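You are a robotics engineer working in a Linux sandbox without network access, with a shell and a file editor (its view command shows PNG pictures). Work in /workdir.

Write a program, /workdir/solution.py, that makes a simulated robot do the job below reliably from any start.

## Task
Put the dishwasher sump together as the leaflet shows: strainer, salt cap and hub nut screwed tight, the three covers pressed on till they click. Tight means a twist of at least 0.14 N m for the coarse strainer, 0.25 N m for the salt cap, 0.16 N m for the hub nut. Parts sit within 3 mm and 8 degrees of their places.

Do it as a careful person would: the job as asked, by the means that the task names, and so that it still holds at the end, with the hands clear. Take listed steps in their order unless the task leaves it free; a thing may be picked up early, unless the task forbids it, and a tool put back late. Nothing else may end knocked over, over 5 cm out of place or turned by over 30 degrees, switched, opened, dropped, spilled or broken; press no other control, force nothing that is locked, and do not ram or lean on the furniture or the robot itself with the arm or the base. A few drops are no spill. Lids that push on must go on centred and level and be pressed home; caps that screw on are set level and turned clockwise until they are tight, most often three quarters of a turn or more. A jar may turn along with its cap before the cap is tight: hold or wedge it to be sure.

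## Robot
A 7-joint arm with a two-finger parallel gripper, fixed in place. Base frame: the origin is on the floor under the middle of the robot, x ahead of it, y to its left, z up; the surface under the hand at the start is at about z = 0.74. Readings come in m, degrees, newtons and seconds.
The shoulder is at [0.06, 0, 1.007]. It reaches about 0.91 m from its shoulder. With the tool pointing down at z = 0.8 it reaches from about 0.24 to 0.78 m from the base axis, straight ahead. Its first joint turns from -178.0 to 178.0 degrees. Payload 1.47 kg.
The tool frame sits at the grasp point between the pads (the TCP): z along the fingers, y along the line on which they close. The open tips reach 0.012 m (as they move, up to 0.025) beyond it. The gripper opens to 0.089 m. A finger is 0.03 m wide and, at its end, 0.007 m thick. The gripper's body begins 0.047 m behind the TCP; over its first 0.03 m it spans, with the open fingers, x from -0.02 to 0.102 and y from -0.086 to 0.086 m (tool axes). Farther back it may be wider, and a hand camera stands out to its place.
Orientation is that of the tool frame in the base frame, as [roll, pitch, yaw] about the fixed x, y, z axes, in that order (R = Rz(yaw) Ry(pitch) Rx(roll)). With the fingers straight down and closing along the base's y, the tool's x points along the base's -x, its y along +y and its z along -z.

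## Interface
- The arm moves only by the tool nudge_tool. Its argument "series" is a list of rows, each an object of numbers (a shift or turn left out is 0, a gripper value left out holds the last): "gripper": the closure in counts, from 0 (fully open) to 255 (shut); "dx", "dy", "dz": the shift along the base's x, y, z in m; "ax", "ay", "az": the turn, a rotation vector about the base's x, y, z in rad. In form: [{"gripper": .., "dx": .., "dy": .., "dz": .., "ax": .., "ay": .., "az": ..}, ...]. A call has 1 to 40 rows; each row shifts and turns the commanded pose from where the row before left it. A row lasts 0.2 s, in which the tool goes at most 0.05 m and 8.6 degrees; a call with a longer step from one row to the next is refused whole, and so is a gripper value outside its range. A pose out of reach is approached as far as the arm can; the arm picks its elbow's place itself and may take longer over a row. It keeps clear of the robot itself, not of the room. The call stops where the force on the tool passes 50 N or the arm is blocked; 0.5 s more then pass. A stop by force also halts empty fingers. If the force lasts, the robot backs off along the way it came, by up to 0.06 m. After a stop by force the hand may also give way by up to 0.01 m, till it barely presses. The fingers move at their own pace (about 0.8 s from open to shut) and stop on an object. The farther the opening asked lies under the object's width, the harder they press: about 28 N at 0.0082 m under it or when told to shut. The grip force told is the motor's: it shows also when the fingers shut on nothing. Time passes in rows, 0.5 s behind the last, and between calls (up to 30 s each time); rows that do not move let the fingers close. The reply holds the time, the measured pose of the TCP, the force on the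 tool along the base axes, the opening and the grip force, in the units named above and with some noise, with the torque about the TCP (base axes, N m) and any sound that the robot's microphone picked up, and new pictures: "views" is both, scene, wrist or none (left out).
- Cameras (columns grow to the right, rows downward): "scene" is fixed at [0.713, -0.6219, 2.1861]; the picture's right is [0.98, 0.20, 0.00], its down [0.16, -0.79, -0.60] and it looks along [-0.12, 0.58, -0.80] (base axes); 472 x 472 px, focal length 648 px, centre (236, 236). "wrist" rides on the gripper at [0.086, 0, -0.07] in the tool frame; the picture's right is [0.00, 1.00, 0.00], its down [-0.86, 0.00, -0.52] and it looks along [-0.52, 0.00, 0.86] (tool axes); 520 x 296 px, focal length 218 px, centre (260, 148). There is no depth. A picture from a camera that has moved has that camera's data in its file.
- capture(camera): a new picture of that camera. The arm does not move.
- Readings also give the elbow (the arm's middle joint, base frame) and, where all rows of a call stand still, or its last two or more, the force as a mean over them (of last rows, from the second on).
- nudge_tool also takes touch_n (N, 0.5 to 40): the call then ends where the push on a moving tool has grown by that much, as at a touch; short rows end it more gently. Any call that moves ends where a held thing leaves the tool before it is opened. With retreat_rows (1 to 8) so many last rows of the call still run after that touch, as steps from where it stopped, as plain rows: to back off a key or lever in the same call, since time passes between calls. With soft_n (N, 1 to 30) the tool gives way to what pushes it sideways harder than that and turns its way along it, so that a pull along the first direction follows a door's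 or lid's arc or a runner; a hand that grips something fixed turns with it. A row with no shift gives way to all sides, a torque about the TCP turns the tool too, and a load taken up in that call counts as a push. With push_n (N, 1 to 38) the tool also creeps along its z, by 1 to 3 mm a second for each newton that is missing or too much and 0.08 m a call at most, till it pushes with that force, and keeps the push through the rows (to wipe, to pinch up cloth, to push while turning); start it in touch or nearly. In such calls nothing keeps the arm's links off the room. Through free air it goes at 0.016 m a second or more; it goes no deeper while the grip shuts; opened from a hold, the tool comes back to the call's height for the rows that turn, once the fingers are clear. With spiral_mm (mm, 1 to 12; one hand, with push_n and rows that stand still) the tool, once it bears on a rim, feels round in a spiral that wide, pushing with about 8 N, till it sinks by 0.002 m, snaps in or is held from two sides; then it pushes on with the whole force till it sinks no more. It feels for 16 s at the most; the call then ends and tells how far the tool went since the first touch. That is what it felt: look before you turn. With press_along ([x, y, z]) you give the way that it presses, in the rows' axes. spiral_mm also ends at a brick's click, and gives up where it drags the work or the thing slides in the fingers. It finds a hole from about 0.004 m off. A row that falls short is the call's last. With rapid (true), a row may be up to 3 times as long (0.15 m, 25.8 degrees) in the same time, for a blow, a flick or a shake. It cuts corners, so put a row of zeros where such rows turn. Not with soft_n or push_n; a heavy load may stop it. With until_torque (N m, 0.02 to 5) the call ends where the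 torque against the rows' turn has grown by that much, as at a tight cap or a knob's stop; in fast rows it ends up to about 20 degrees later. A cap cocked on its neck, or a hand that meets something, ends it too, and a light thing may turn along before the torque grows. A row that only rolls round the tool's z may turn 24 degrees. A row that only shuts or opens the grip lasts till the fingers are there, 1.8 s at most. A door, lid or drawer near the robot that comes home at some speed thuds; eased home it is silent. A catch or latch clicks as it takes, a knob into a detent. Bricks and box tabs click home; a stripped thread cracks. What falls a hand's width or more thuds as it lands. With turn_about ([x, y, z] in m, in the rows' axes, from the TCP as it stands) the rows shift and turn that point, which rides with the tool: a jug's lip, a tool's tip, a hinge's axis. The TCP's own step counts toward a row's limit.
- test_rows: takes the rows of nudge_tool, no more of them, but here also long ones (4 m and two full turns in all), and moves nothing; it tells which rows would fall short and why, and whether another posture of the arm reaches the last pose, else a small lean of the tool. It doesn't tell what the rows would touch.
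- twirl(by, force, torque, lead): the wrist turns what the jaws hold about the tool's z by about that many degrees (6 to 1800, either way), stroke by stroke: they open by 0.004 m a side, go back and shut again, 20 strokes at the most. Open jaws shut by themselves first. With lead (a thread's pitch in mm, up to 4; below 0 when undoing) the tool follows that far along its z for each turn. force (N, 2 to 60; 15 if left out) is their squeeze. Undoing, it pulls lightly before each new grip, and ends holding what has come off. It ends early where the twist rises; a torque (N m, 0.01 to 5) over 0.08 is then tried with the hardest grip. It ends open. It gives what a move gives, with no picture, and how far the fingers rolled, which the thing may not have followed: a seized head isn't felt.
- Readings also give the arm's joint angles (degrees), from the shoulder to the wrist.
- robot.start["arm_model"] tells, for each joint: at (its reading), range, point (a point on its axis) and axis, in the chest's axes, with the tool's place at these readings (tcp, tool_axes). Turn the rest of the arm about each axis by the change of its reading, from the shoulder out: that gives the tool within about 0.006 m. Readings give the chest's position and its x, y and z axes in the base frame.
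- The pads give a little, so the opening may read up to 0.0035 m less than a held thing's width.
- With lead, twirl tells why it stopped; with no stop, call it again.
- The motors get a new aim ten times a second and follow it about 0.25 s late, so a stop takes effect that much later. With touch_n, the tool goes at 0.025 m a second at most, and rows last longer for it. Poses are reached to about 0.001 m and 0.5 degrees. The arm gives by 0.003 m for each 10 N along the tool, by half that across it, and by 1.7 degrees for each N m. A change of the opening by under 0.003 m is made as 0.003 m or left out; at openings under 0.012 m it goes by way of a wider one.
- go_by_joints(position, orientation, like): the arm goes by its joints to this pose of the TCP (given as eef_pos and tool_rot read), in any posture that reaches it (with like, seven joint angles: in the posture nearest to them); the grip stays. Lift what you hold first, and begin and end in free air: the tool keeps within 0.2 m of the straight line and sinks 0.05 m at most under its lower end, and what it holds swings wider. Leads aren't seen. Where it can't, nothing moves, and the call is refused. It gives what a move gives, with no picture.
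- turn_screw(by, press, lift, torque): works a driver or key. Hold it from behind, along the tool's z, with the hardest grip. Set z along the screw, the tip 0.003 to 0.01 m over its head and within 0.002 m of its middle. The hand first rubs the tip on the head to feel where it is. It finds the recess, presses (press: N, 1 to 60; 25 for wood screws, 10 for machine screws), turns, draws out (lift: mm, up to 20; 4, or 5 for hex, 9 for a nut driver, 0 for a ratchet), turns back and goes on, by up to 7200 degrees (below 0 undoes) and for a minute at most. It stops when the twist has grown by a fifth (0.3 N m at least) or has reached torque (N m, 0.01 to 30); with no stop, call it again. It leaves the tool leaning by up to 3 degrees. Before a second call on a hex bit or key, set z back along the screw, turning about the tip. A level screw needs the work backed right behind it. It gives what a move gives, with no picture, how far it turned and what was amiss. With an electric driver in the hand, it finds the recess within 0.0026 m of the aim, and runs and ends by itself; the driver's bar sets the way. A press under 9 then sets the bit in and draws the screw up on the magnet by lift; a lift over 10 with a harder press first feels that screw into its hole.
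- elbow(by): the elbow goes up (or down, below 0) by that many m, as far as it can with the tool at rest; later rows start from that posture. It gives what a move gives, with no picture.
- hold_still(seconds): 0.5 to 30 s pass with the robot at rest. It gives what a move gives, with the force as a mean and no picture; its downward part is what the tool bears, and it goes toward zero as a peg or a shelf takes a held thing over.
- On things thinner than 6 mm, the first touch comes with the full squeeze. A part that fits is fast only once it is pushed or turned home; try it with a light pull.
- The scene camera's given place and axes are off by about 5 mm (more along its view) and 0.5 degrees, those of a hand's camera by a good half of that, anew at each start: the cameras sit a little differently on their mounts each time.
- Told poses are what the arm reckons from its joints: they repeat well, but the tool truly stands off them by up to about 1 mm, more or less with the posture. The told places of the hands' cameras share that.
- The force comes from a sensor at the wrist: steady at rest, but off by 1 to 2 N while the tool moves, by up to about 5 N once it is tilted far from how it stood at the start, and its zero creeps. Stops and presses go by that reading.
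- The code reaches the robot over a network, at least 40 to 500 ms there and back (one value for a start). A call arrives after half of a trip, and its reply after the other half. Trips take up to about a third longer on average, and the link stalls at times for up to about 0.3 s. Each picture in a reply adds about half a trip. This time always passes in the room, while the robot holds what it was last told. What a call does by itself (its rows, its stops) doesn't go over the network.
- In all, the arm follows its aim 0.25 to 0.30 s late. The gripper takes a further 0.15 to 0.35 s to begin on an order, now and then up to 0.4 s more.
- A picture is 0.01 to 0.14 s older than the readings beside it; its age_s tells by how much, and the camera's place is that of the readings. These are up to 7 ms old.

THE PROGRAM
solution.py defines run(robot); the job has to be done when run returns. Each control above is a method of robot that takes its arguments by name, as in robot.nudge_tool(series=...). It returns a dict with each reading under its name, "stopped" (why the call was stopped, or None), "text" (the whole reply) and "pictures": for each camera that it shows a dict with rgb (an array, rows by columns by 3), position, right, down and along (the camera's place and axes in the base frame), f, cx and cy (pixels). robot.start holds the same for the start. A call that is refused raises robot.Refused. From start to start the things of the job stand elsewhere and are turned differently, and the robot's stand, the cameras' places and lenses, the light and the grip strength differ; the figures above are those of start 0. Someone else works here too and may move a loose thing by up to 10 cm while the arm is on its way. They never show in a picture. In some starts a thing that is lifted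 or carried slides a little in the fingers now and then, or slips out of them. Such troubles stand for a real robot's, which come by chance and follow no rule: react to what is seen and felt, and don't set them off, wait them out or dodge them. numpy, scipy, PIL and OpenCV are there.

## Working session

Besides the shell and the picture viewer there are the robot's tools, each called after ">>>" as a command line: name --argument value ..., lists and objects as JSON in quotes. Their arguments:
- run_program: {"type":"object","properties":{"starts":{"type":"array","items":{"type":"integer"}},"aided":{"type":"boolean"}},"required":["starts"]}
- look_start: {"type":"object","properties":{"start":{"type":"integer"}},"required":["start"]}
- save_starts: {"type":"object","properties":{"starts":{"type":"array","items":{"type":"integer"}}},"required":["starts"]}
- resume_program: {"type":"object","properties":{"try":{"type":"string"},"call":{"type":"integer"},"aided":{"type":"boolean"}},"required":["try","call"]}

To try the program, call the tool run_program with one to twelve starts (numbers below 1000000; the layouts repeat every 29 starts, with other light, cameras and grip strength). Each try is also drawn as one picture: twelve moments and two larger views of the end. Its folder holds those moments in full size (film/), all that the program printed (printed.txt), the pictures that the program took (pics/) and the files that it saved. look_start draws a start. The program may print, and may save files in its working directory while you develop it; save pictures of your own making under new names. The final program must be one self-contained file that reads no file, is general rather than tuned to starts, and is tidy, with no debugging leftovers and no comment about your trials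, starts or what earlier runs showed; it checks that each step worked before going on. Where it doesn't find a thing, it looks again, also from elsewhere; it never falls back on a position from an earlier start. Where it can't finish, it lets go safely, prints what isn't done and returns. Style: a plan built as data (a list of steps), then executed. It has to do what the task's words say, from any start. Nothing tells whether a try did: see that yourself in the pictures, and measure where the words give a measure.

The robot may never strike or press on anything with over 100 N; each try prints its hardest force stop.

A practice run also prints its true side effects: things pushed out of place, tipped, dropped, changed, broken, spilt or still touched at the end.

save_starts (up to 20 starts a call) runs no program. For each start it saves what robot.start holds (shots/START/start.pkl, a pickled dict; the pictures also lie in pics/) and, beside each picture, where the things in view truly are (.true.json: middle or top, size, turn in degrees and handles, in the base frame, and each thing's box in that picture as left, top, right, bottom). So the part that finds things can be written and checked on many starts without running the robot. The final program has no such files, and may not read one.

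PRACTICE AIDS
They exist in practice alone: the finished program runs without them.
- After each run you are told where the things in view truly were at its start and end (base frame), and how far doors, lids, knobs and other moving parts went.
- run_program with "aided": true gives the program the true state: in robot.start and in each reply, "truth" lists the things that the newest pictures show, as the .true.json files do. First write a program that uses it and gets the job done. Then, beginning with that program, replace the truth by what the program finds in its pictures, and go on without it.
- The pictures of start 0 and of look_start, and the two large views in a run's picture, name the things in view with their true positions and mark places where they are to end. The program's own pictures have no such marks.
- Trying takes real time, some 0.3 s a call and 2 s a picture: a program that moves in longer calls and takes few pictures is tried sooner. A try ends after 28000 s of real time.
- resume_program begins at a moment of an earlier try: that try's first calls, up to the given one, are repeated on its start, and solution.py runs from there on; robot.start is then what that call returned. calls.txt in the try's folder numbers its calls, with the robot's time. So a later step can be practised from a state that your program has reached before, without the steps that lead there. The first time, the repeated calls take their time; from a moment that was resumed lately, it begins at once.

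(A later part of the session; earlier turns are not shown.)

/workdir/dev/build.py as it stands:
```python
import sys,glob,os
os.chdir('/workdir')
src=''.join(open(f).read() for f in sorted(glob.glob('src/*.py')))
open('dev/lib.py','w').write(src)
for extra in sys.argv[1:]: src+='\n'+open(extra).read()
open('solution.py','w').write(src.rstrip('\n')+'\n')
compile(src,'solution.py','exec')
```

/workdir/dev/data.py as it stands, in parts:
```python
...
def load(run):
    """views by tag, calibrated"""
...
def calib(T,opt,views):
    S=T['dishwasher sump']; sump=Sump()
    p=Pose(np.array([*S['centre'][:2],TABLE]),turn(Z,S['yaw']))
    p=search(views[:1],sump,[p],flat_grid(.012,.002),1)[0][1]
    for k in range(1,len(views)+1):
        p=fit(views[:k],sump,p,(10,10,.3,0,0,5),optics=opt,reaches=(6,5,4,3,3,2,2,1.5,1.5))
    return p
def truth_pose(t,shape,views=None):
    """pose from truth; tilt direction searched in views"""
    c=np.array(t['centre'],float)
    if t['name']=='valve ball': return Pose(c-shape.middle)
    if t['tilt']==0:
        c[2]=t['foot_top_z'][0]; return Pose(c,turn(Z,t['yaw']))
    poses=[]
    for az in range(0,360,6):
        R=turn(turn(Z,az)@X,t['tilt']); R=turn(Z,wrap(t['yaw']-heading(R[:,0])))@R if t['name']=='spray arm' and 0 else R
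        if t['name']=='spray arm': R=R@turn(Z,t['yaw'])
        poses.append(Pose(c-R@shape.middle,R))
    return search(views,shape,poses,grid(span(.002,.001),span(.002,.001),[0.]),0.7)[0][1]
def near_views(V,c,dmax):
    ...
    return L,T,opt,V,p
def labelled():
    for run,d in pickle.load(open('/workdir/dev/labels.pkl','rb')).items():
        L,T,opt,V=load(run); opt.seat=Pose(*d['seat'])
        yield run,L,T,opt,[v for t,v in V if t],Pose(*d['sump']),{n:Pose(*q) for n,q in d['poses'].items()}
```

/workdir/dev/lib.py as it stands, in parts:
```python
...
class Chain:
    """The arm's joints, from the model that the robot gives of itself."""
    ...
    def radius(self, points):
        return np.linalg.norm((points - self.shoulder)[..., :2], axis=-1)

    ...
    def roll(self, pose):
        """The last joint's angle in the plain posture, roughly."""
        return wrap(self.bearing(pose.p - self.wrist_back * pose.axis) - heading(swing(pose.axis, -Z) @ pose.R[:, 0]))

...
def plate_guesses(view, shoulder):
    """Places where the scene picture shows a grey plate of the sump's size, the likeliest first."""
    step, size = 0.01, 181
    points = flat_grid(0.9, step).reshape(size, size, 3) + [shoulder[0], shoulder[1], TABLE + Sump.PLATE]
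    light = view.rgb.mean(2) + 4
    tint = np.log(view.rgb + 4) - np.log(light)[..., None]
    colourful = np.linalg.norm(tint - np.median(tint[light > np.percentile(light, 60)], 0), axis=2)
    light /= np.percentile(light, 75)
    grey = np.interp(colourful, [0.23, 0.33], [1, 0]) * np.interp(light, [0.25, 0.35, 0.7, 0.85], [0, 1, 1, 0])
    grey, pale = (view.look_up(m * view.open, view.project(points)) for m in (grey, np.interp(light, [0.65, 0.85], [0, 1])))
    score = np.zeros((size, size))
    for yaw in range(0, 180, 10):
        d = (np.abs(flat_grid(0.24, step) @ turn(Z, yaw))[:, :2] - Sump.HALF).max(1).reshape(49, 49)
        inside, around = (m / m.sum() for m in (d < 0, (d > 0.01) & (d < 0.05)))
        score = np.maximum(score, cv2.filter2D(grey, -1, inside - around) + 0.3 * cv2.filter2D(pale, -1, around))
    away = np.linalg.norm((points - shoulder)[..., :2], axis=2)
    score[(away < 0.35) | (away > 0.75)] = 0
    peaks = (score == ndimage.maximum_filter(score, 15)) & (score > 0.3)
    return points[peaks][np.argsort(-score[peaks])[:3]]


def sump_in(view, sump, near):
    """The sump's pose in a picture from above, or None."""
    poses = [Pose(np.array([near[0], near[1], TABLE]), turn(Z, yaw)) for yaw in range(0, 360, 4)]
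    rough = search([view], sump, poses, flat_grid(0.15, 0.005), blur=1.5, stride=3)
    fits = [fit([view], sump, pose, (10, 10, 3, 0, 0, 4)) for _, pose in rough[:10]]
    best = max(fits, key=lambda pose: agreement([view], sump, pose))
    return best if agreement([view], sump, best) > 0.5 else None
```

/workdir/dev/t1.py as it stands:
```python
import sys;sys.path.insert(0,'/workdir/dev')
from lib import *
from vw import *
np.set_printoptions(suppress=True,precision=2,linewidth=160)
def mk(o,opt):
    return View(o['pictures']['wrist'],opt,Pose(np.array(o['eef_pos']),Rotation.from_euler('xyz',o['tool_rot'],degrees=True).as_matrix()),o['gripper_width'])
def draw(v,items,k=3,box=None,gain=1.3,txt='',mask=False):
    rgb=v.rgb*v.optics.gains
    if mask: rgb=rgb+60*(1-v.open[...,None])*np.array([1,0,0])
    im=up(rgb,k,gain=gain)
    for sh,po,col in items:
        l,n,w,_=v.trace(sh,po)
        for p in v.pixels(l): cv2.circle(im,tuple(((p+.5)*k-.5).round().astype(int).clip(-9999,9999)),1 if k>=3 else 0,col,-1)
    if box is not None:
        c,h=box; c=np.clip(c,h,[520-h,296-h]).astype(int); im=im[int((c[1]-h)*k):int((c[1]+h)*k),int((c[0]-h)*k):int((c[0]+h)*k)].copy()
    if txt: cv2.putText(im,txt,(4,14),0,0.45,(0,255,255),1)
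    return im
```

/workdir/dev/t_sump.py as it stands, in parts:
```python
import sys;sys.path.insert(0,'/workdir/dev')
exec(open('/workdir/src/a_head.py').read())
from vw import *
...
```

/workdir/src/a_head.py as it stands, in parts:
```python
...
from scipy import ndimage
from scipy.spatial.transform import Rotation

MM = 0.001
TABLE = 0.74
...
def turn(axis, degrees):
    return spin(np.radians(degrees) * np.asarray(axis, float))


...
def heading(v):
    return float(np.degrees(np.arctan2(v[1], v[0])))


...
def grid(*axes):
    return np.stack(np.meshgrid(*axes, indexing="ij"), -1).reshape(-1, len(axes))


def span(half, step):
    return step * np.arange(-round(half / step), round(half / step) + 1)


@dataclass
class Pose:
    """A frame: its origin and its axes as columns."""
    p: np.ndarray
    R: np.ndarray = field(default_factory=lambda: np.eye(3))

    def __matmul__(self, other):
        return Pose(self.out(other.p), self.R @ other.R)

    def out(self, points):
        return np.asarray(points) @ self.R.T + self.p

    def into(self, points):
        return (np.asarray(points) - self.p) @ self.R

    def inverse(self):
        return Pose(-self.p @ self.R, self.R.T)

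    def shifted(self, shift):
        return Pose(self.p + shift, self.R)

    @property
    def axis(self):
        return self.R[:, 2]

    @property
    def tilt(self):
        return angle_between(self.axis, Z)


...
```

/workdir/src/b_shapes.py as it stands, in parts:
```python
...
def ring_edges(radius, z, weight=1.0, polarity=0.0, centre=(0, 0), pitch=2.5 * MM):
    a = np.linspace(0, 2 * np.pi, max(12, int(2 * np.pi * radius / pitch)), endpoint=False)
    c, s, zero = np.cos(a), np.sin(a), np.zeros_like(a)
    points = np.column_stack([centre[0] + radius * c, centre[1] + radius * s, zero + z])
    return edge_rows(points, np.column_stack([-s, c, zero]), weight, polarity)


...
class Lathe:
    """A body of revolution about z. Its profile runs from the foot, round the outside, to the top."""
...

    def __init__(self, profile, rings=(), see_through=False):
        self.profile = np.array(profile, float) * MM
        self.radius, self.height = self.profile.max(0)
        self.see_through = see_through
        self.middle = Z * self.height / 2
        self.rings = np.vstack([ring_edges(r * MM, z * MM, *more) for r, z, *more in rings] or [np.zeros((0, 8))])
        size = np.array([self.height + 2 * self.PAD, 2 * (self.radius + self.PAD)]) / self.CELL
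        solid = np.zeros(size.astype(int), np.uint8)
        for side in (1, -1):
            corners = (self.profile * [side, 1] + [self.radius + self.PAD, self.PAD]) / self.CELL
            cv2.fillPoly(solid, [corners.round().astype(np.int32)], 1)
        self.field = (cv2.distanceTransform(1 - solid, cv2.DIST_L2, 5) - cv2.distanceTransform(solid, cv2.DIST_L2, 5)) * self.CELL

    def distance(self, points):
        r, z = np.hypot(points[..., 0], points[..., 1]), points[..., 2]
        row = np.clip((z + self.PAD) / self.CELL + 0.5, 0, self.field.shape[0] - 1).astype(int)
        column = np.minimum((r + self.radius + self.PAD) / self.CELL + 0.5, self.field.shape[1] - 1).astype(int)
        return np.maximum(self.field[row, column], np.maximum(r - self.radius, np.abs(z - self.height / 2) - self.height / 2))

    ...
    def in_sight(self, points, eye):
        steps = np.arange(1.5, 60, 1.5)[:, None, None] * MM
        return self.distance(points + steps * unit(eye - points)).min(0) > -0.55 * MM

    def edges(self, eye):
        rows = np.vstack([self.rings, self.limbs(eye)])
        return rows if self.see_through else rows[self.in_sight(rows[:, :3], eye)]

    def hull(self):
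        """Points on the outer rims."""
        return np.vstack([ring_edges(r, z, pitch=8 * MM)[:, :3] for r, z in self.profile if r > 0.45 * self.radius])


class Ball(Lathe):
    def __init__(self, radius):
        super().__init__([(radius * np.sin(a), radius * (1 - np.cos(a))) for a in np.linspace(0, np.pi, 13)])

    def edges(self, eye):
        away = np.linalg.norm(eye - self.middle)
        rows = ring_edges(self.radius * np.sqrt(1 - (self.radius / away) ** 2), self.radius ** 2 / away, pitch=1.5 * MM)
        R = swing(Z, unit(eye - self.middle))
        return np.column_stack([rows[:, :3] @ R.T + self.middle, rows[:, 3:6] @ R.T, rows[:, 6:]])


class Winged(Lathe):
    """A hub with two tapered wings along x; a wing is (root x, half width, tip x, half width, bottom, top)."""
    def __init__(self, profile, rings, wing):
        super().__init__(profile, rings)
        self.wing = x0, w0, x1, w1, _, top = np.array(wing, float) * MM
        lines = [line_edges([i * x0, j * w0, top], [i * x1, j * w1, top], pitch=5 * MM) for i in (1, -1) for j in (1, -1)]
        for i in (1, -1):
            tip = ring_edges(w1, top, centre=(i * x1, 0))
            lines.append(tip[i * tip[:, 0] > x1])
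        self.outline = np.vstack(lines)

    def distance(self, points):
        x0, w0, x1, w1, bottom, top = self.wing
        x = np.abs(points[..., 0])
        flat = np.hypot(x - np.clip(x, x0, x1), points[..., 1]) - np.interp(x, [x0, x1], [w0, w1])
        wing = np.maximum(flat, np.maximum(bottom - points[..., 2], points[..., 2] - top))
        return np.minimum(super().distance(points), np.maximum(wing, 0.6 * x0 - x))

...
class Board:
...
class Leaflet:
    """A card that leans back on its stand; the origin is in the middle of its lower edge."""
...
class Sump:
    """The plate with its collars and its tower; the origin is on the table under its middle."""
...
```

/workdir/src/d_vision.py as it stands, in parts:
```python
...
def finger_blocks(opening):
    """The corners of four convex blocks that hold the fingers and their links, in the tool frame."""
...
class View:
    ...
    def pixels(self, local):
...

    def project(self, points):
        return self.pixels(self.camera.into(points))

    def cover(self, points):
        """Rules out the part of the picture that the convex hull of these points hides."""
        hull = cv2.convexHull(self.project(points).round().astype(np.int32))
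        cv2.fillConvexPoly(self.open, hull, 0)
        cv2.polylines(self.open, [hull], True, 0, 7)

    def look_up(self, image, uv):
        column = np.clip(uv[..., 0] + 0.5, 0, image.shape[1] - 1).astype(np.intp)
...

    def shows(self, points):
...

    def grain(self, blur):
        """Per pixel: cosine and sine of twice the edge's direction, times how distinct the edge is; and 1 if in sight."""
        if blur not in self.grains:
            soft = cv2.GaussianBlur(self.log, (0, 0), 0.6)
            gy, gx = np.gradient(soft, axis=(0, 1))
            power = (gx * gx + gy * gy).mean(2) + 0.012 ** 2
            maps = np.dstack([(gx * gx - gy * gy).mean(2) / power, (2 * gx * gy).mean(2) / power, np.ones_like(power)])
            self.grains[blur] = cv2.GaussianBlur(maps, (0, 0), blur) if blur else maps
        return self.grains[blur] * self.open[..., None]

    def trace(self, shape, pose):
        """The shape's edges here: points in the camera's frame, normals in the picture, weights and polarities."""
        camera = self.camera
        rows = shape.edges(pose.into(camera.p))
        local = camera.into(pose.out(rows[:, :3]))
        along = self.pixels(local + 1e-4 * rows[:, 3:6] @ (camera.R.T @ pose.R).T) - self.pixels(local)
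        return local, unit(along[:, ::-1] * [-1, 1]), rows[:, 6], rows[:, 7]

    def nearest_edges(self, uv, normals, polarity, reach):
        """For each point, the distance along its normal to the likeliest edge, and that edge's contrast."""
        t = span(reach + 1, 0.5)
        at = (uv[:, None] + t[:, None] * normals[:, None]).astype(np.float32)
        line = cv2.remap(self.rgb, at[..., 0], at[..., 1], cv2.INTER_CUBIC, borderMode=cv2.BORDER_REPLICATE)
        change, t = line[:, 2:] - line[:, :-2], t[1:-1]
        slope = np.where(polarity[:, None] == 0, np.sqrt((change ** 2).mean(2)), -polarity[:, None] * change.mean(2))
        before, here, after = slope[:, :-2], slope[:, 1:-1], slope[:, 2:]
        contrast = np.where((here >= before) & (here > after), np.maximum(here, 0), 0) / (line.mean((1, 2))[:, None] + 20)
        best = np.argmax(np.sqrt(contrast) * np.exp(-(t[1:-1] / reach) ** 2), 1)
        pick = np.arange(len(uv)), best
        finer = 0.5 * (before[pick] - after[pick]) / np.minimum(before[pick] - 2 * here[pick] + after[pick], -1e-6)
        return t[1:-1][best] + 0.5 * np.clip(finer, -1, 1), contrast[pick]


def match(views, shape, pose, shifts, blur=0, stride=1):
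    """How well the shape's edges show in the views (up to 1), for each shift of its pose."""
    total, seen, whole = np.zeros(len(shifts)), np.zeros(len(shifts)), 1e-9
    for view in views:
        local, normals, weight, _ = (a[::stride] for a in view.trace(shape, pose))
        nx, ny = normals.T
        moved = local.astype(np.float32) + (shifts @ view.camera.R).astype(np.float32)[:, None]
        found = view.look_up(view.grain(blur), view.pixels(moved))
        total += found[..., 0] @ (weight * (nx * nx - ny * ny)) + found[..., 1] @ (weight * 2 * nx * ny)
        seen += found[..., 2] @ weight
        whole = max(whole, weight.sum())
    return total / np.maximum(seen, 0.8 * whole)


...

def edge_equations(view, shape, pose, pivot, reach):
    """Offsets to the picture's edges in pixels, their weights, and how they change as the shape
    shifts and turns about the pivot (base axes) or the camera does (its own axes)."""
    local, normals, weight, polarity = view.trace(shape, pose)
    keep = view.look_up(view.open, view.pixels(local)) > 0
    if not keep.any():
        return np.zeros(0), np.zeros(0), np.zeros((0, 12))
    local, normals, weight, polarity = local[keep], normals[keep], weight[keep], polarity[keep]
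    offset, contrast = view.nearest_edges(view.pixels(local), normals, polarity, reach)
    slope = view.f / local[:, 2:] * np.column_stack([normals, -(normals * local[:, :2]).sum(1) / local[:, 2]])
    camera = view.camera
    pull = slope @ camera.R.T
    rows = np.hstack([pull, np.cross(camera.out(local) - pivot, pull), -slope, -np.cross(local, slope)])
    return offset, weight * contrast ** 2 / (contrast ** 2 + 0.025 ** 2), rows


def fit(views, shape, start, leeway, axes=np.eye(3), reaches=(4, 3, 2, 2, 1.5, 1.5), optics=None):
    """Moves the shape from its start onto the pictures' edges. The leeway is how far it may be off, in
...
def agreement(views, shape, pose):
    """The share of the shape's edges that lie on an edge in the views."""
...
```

View /workdir/v/a.png

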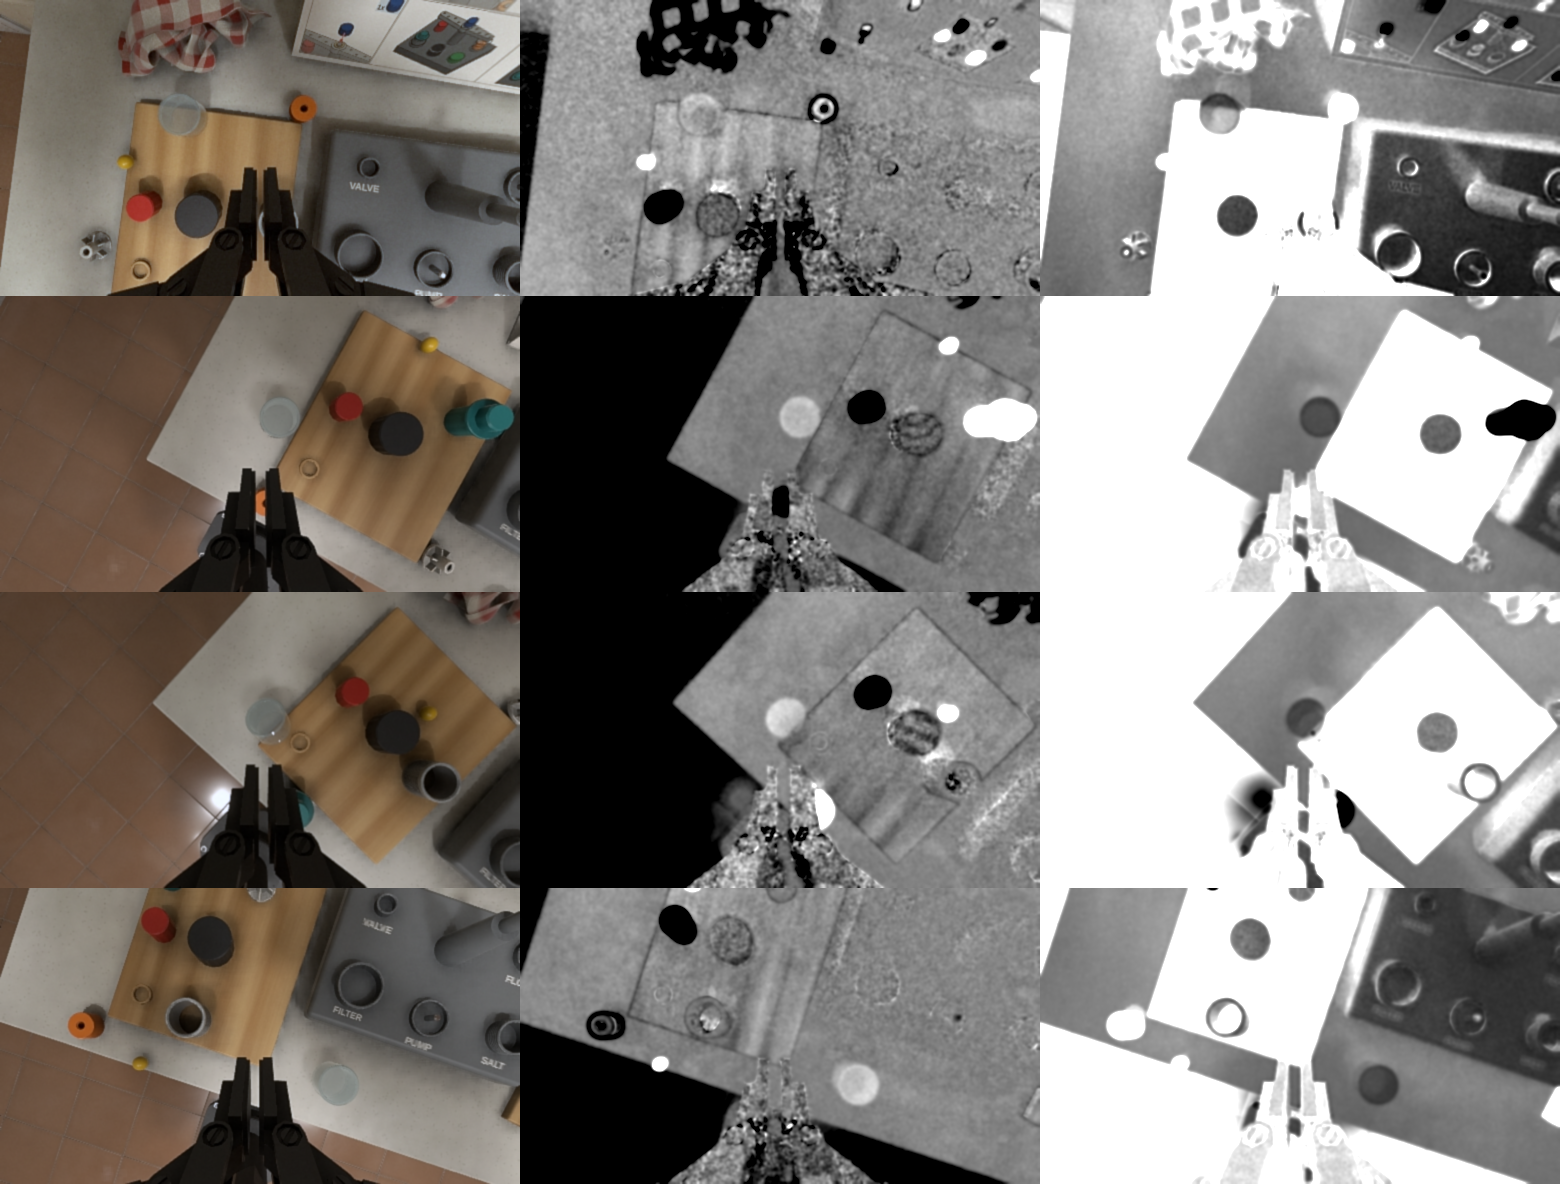

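```bash
cd /workdir
python - <<'E'
s=open('src/d_vision.py').read()
a=s.index('@dataclass\nclass Optics'); b=s.index('    @property\n    def camera')
s=s[:a]+'''@dataclass
class Optics:
    """What is learnt about a camera: its true seat in its told frame, and how it shows the sump's grey."""
    seat: Pose = field(default_factory=lambda: Pose(np.zeros(3)))
    grey: np.ndarray = field(default_factory=lambda: np.full(3, 75.0))


class View:
    """A picture with its camera."""
    OPPONENT = np.array([[1 / 3, 1 / 3, 1 / 3], [0.799, 0.122, -0.921], [-0.602, 0.993, -0.391]], np.float32)

    def __init__(self, picture, optics, tool=None, opening=None):
        self.optics, self.tool = optics, tool
        self.told = Pose(np.array(picture["position"], float), np.column_stack([picture[k] for k in ("right", "down", "along")]))
        self.f, self.centre = picture["f"], np.array([picture["cx"], picture["cy"]]) - 0.5
        self.rgb = cv2.GaussianBlur(np.asarray(picture["rgb"], np.float32), (0, 0), 0.6)
        balanced = ((self.rgb + 2) / (optics.grey + 2)).astype(np.float32)
        self.signal = balanced @ self.OPPONENT.T * np.float32([1, 1.2, 2])
        self.colour = np.dstack([self.signal[..., 0], np.log(cv2.GaussianBlur(balanced, (0, 0), 0.7)) @ self.OPPONENT[1:].T])
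        self.open = np.zeros(self.rgb.shape[:2], np.uint8)
        self.open[3:-3, 3:-3] = 1
        self.maps = {}
        if tool is not None:
            for block in finger_blocks(opening):
                self.cover(tool.out(block))

'''+s[b:]
s=s.replace('''        cv2.polylines(self.open, [hull], True, 0, 7)
''','''        cv2.polylines(self.open, [hull], True, 0, 7)
        self.maps = {}
''')
a=s.index('    def grain'); b=s.index('    def trace')
s=s[:a]+'''    def grain(self, blur):
        """Per pixel: cosine and sine of twice the edge's direction, times how distinct the edge is; and 1 if in sight."""
        if blur not in self.maps:
            soft = cv2.GaussianBlur(self.signal, (0, 0), 0.6)
            gy, gx = np.gradient(soft, axis=(0, 1)) / (soft[..., :1] + 0.27)
            power = (gx * gx + gy * gy).sum(2) + 0.014 ** 2
            maps = np.dstack([(gx * gx - gy * gy).sum(2) / power, (2 * gx * gy).sum(2) / power, np.ones_like(power)])
            self.maps[blur] = (cv2.GaussianBlur(maps, (0, 0), blur) if blur else maps) * self.open[..., None]
        return self.maps[blur]

    def likeness(self, paint):
        """Per pixel: how well its colour suits the paint; and 1 if in sight."""
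        if paint not in self.maps:
            self.maps[paint] = np.dstack([paint.likeness(self.colour) * self.open, self.open]).astype(np.float16)
        return self.maps[paint]

'''+s[b:]
s=s.replace('line = cv2.remap(self.rgb,','line = cv2.remap(self.signal,')
s=s.replace('np.sqrt((change ** 2).mean(2)), -polarity[:, None] * change.mean(2))','np.linalg.norm(change, axis=2), -polarity[:, None] * change[..., 0])')
s=s.replace('(line.mean((1, 2))[:, None] + 20)','(line[..., 0].mean(1)[:, None] + 0.27)')
a=s.index('def match'); b=s.index('def edge_equations')
s=s[:a]+'''def match(views, shape, pose, shifts, play=0.0):
    """How well the shape's edges show in the views (up to 1), for each shift of its pose, give or take play."""
    total, seen, whole = np.zeros(len(shifts)), np.zeros(len(shifts)), 1e-9
    for view in views:
        local, normals, weight, _ = view.trace(shape, pose)
        if len(local):
            local, (nx, ny), weight = (a[..., ::1 + len(local) // 64] for a in (local.T, normals.T, weight))
            blur = min(4, round(2 * play * view.f / max(local[2].mean(), 0.05)) / 2)
            found = view.look_up(view.grain(blur), view.pixels(np.float32(local.T) + np.float32(shifts @ view.camera.R)[:, None]))
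            total += (found[..., 0] @ (weight * (nx * nx - ny * ny)) + found[..., 1] @ (weight * 2 * nx * ny)) * np.sqrt(1 + (blur / 2.5) ** 2)
            seen += found[..., 2] @ weight
            whole = max(whole, weight.sum())
    return total / np.maximum(seen, min(1.5, 0.8 * len(views)) * whole)


def tinted(views, paint, points, shifts):
    """The share of the points that show the paint in the views, for each shift of them."""
    found = np.zeros((len(shifts), 2))
    for view in views:
        camera = view.camera
        uv = view.pixels(np.float32(camera.into(points)) + np.float32(shifts @ camera.R)[:, None])
        found += view.look_up(view.likeness(paint), uv).mean(1, dtype=np.float32)
    return found[:, 0] / np.maximum(found[:, 1], 0.5)


def search(views, shape, poses, shifts, play=0.0):
    """The best shift of each pose, as (match, pose), the best first."""
    found = []
    for pose in poses:
        score = match(views, shape, pose, shifts, play)
        found.append((float(score.max()), pose.shifted(shifts[score.argmax()])))
    return sorted(found, key=lambda item: -item[0])


'''+s[b:]
open('src/d_vision.py','w').write(s)

s=open('src/b_shapes.py').read()
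s=s.replace('''    def __init__(self, profile, rings=(), see_through=False):''','''    def __init__(self, profile, rings=(), skin_from=0):''')
s=s.replace('''        self.see_through = see_through
''','')
s=s.replace('''cv2.DIST_L2, 5)) * self.CELL
''','''cv2.DIST_L2, 5)) * self.CELL
        inside = np.random.default_rng(0).uniform([-self.radius, -self.radius, skin_from * MM], [self.radius, self.radius, self.height], (1500, 3))
        self.skin = inside[Lathe.distance(self, inside) < -1.2 * MM][:20]
''')
s=s.replace("return rows if self.see_through else rows[self.in_sight(rows[:, :3], eye)]","return rows[self.in_sight(rows[:, :3], eye)]")
s=s.replace("steps = np.arange(1.5, 60, 1.5)[:, None, None] * MM","steps = np.array([1.5, 3, 5, 7.5, 10, 13, 16, 20, 24, 28, 33, 38, 44, 50])[:, None, None] * MM")
s=s.replace('''        return np.vstack([ring_edges(r, z, pitch=8 * MM)[:, :3] for r, z in self.profile if r > 0.45 * self.radius])
''','''        return np.vstack([ring_edges(r, z, pitch=5 * MM)[:, :3] for r, z in self.profile if r > 0.4 * self.radius or not z])

    def topples(self):
        """The tilts, other than upright, at which it can lie."""
        outline = self.profile[ConvexHull(self.profile).vertices]
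        sides = np.roll(outline, -1, 0) - outline
        return [tilt for side in sides if np.linalg.norm(side) > 12 * MM and 45 < (tilt := heading(side) % 360) <= 180]
''')
s=s.replace('''class Ball(Lathe):
    def __init__(self, radius):
        super().__init__([(radius * np.sin(a), radius * (1 - np.cos(a))) for a in np.linspace(0, np.pi, 13)])
''','''class Ball(Lathe):
    def __init__(self, radius):
        super().__init__([(radius * np.sin(a), radius * (1 - np.cos(a))) for a in np.linspace(0, np.pi, 13)])
''')
s=s.replace('''        self.outline = np.vstack(lines)
''','''        self.outline = np.vstack(lines)
        self.skin = grid(np.linspace(x0, x1, 5), [-5 * MM, 5 * MM], [top])
        self.skin = np.vstack([self.skin, self.skin * [-1, 1, 1]])
''')
open('src/b_shapes.py','w').write(s)
s=open('src/a_head.py').read()
s=s.replace("from scipy.spatial.transform","from scipy.spatial import ConvexHull\nfrom scipy.spatial.transform")
s=s.replace('''def span(half, step):
    return step * np.arange(-round(half / step), round(half / step) + 1)
''','''def span(half, step):
    return step * np.arange(-round(half / step), round(half / step) + 1)


def flat_grid(half, step):
    return grid(span(half, step), span(half, step), [0.0])
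''')
open('src/a_head.py','w').write(s)
E
cat > src/c_parts.py <<'E'

# ------------------------------------------------------------------ the parts

@dataclass(frozen=True)
class Paint:
    """A range of colours: from a pale to a rich tint, each as (warm, green), and of brightness against the sump's."""
    pale: tuple
    rich: tuple
    spread: float
    darkest: float = 0.15
    brightest: float = 9.0

    def likeness(self, colour):
        along, tint = np.float32(self.rich) - np.float32(self.pale), colour[..., 1:] - np.float32(self.pale)
        off = tint - np.clip(tint @ along / (along @ along), 0, 1)[..., None] * along
        bright = np.minimum(colour[..., 0] / self.darkest, self.brightest / colour[..., 0])
        return np.exp(-(off[..., 0] ** 2 + off[..., 1] ** 2) / self.spread ** 2) * np.clip(4 * bright - 3, 0, 1)


@dataclass(eq=False)
class Part:
    name: str
    shape: Lathe
    paint: Paint


def tube(outer, inner, height):
    rings = [(outer - 0.2, height), (outer, 0.5, 0.6), (inner, height - 0.2), (inner, 0.6, 0.4)]
    return Lathe([(inner, 0), (outer, 0), (outer, height), (inner, height)], rings)


def cap(outer, height, foot=0.6, **more):
    return Lathe([(0, 0), (outer, 0), (outer, height), (0, height)], [(outer - 0.4, height - 0.1), (outer - 0.3, 0.6, foot)], **more)


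WOOD = Paint((0.42, 0), (0.7, 0), 0.05, 0.5)
IMPELLER = Part("pump impeller", Lathe([(4.4, 0), (20, 0), (20, 2.7), (8.4, 2.7), (8.4, 24), (4.4, 24)], [(20, 0.5, 0.5), (19.9, 2.7, 0.6), (8.4, 24, 2), (4.4, 23.5, 3)]),
                Paint((0.04, 0), (0.28, 0), 0.04, 0.55))
FLOAT = Part("flood float", tube(18, 4.3, 22), Paint((0.95, -0.02), (1.9, -0.04), 0.12))
BALL = Part("valve ball", Ball(10), Paint((0.75, 0.17), (1.8, 0.41), 0.09))
PUMP_COVER = Part("pump cover", cap(28.5, 31), Paint((0, 0), (0.4, 0), 0.07, 0.05, 0.8))
DOME = Part("float dome", cap(26.7, 40, 0.25, skin_from=36), Paint((0, 0.033), (0.25, 0.028), 0.018, 0.8))
VALVE_CAP = Part("valve cap", cap(18, 28), Paint((0.55, -0.3), (1.4, -0.78), 0.14))
SEAL = Part("salt cap seal", tube(28, 22.3, 4), Paint((0, 0), (0.7, 0), 0.08, 0.05, 0.7))
MESH = Part("mesh filter", tube(25, 21.3, 38), Paint((0, 0), (0.27, 0), 0.05, 0.25, 1.5))
SALT_CAP = Part("salt cap", cap(28, 22), Paint((-0.02, 0.18), (-0.04, 0.6), 0.11))
STRAINER = Part("coarse strainer", Lathe([(0, 0), (20.5, 0), (20.5, 38), (25, 38), (25, 42), (16.7, 42), (16.7, 56), (0, 56)],
                                         [(20.4, 0.3), (16, 0), (24.9, 38, 0.6), (24.8, 41.7), (16.4, 55.8), (16.7, 42, 0.3)]),
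                Paint((-0.22, 0.19), (-0.9, 0.72), 0.14, 0.05))
BEARING = Part("bearing ring", tube(19, 9, 5), Paint((0, 0), (0.2, 0), 0.04, 1.6))
SPRAY_ARM = Part("spray arm", Winged([(9, 0), (22, 0), (22, 18), (9, 18)], [(21.9, 17.8, 0.6), (9, 17.9, 2)], (22, 16.3, 118, 10, 6, 15.5)),
                 Paint((-0.04, 0), (0.035, 0), 0.025, 0.9))
WASHER = Part("thrust washer", tube(15, 8.4, 3), Paint((0.7, 0.11), (2.1, 0.4), 0.07))
NUT = Part("hub nut", cap(18, 20), Paint((-0.3, 0.04), (-1.0, 0.12), 0.11))
PARTS = [IMPELLER, FLOAT, BALL, PUMP_COVER, DOME, VALVE_CAP, SEAL, MESH, SALT_CAP, STRAINER, BEARING, SPRAY_ARM, WASHER, NUT]
E
cat > src/f_bench.py <<'E'

# ------------------------------------------------------------------ finding the furniture

def rectangles_in(inside, around, half, step):
    """Where a map of likeness shows a rectangle, as (score, row, column, yaw), the best first."""
    size = 2 * round(0.24 / step) + 1
    scores = []
    for yaw in range(0, 180, 5):
        d = (np.abs(flat_grid(0.24, step) @ turn(Z, yaw))[:, :2] - half).max(1).reshape(size, size)
        core, rim = (m / m.sum() for m in (d < 0, (d > 0.005) & (d < 0.04)))
        scores.append(cv2.filter2D(inside, -1, core - rim) + cv2.filter2D(around, -1, rim))
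    best, yaws = np.max(scores, 0), 5 * np.argmax(scores, 0)
    peaks = np.argwhere(best == ndimage.maximum_filter(best, round(0.2 / step)))
    return sorted(((best[i, j], i, j, yaws[i, j]) for i, j in peaks), reverse=True)


def plate_guesses(view, chain):
    """Places where the scene picture shows a grey plate of the sump's size, the likeliest first."""
    points = flat_grid(0.9, 0.01).reshape(181, 181, 3) + [*chain.shoulder[:2], TABLE + Sump.PLATE]
    light = view.rgb.mean(2) + 4
    tint = np.log(view.rgb + 4) - np.log(light)[..., None]
    colourful = np.linalg.norm(tint - np.median(tint[light > np.percentile(light, 60)], 0), axis=2)
    light /= np.percentile(light, 75)
    grey = np.interp(colourful, [0.23, 0.33], [1, 0]) * np.interp(light, [0.25, 0.35, 0.7, 0.85], [0, 1, 1, 0])
    grey, pale = (view.look_up(m * view.open, view.project(points)) for m in (grey, np.interp(light, [0.65, 0.85], [0, 0.3])))
    found = [points[i, j] for score, i, j, _ in rectangles_in(grey, pale, Sump.HALF, 0.01) if score > 0.25]
    return [point for point in found if 0.35 < chain.radius(point) < 0.75][:3]


def sump_in(view, sump, near):
    """The sump's pose in a picture from above, or None."""
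    poses = [Pose(np.array([near[0], near[1], TABLE]), turn(Z, yaw)) for yaw in range(0, 360, 4)]
    rough = search([view], sump, poses, flat_grid(0.15, 0.005), play=2 * MM)
    fits = [fit([view], sump, pose, (10, 10, 3, 0, 0, 4)) for _, pose in rough[:10]]
    best = max(fits, key=lambda pose: agreement([view], sump, pose))
    return best if agreement([view], sump, best) > 0.5 else None


def boards_in(views, near):
    """The poses of the two boards."""
    points = flat_grid(0.8, 0.008) + [near[0], near[1], TABLE + Board.THICK]
    wood = tinted(views, WOOD, np.zeros((1, 3)), points).reshape(201, 201)
    poses = []
    for score, i, j, yaw in rectangles_in(wood, 0 * wood, Board.HALF, 0.008)[:2]:
        if score > 0.3:
            start = Pose(points[201 * i + j] - Z * Board.THICK, np.eye(3))
            _, pose = search(views, Board(), [Pose(start.p, turn(Z, yaw + more)) for more in span(6, 1)], flat_grid(0.02, 0.002), 1.5 * MM)[0]
            poses.append(fit(views, Board(), pose, (4, 4, 0, 0, 0, 2), reaches=(3, 2, 2, 1.5)))
    return poses


def leaflet_in(views, sump_pose):
    """The pose of the leaflet, which stands behind the sump."""
    poses = [sump_pose @ Pose(0.2 * Y, turn(Z, yaw)) for yaw in span(12, 1.5)]
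    rough = search(views, Leaflet(), poses, flat_grid(0.07, 0.004), 2 * MM)
    fits = [fit(views, Leaflet(), pose, (8, 8, 2, 1, 0, 2)) for _, pose in rough[:4]]
    return max(fits, key=lambda pose: agreement(views, Leaflet(), pose))
E
python dev/build.py
sed -i 's/^def truth_pose/SHAPES={p.name:p.shape for p in PARTS}\ndef truth_pose/; s/flat_grid(.012,.002),1)/flat_grid(.012,.002),.001)/; s/\[0.\]),0.7)/[0.]),.0007)/' dev/data.py
python - <<'E'
s=open('/workdir/dev/data.py').read()
s=s[:s.index('def labelled')]+'''def labelled(only=None):
    for run,d in pickle.load(open('/workdir/dev/labels.pkl','rb')).items():
        if only and run.split('start')[1] not in only: continue
        L,T,opt,V=load(run); opt.seat=Pose(*d['seat']); p=Pose(*d['sump'])
        v=[v for t,v in V if t][0]; pts=p.out(grid(span(.14,.01),span(.095,.01),[.038]))
        opt.grey=np.median(v.look_up(v.rgb,v.project(pts))[v.shows(pts)],0)
        yield run,L,T,opt,[mk(o,opt) for o in L if 'wrist' in o.get('pictures',{}) and o.get('tag')],p,{n:Pose(*q) for n,q in d['poses'].items()}
'''
open('/workdir/dev/data.py','w').write(s)
s=open('/workdir/dev/t1.py').read().replace('rgb=v.rgb*v.optics.gains','rgb=v.rgb/v.optics.grey*75')
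open('/workdir/dev/t1.py','w').write(s)
E
cat > dev/t_furn.py <<'E'
import sys;sys.path.insert(0,'/workdir/dev')
from data import *
import time
out={}
for run,L,T,opt,V,p,P in labelled():
    t0=time.time(); B=boards_in(V,p.p); lf=leaflet_in(V,p); s=run
    for b in B:
        t=min((T[n] for n in T if 'board' in n),key=lambda t:np.linalg.norm(b.p-t['centre']))
        s+=f" | {(b.p-t['centre'])[:2]*1000} {(heading(b.R[:,0])-t['yaw']+90)%180-90:.1f} {agreement(V,Board(),b):.2f}"
    t=T['sump leaflet']; s+=f" || {lf.into(t['centre'])*1000} {heading(lf.R[:,0])-t['yaw']:.1f} {agreement(V,Leaflet(),lf):.2f} {time.time()-t0:.1f}s"
    g=plate_guesses(View(L[0]['pictures']['scene'],Optics()),Chain(L[0])); q=sump_in(V[0],Sump(),g[0])
    print(s,((g[0]-p.p)[:2]*1000).round(),None if q is None else round(agreement(V[:1],Sump(),q),2)); out[run]=[(b.p,b.R) for b in B]+[(lf.p,lf.R)]
pickle.dump(out,open('/workdir/dev/furn.pkl','wb'))
E
python dev/t_furn.py
```

```text
008_start10 | [ 1.49 -2.37] 0.7 0.64 | [ 1.09 -1.68] 0.5 0.62 || [ -0.88  94.58 131.34] 0.1 0.75 2.3s [-89.  23.] 0.7
008_start2 | [0.44 0.82] 0.4 0.66 | [-0.09  0.54] 0.1 0.53 || [  1.31  94.11 130.71] -0.3 0.79 2.1s [ 48. -56.] 0.76
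008_start30 | [-1.76 -1.14] 0.2 0.66 | [-1.17  0.96] 0.4 0.53 || [  1.36  97.11 130.31] -0.4 0.89 2.2s [ 38. -38.] 0.77
008_start34 | [-0.82 -1.57] 0.1 0.69 | [-0.89 -2.04] 0.2 0.65 || [ -0.48  96.12 130.04] -0.3 0.84 2.2s [  9. -56.] 0.68
008_start36 | [ 1.56 -0.58] 0.7 0.65 | [1.17 0.18] 0.2 0.73 || [ -0.8   93.38 129.84] 0.1 0.85 2.1s [ 32. -80.] 0.78
008_start37 | [ 1.29 -1.84] -0.3 0.71 | [ 1.52 -1.14] -0.2 0.68 || [ -2.57  95.16 129.5 ] 0.3 0.80 2.2s [ 20. -20.] 0.67
008_start41 | [ 0.67 -0.06] 0.5 0.68 | [0.83 0.34] 0.3 0.74 || [  0.27  95.48 128.19] -0.3 0.71 2.1s [ 23. -18.] 0.73
008_start42 | [-0.19 -0.86] 0.6 0.62 | [-0.82 -1.28] 0.6 0.68 || [  0.8   94.5  131.07] 0.3 0.75 2.1s [ 80. -46.] 0.7
008_start47 | [-0.72 -1.53] 0.3 0.71 | [-0.02 -2.46] 0.2 0.55 || [ -0.25  96.86 129.94] -0.4 0.87 2.1s [ 13. -16.] 0.72
008_start49 | [ 0.7 -0.4] 0.3 0.72 | [ 0.36 -0.66] -0.0 0.71 || [  0.56  95.84 128.37] 0.2 0.87 2.0s [ 24. -33.] 0.7
008_start54 | [-0.22  0.97] 0.6 0.70 | [-0.9   1.56] 0.2 0.68 || [  2.89  94.33 130.74] -0.4 0.88 2.1s [ 37. -59.] 0.65
008_start57 | [-0.9   1.23] -0.4 0.68 | [-1.12  1.06] 0.0 0.72 || [  0.51  94.78 129.83] -0.4 0.83 2.0s [ 22. -19.] 0.77
```

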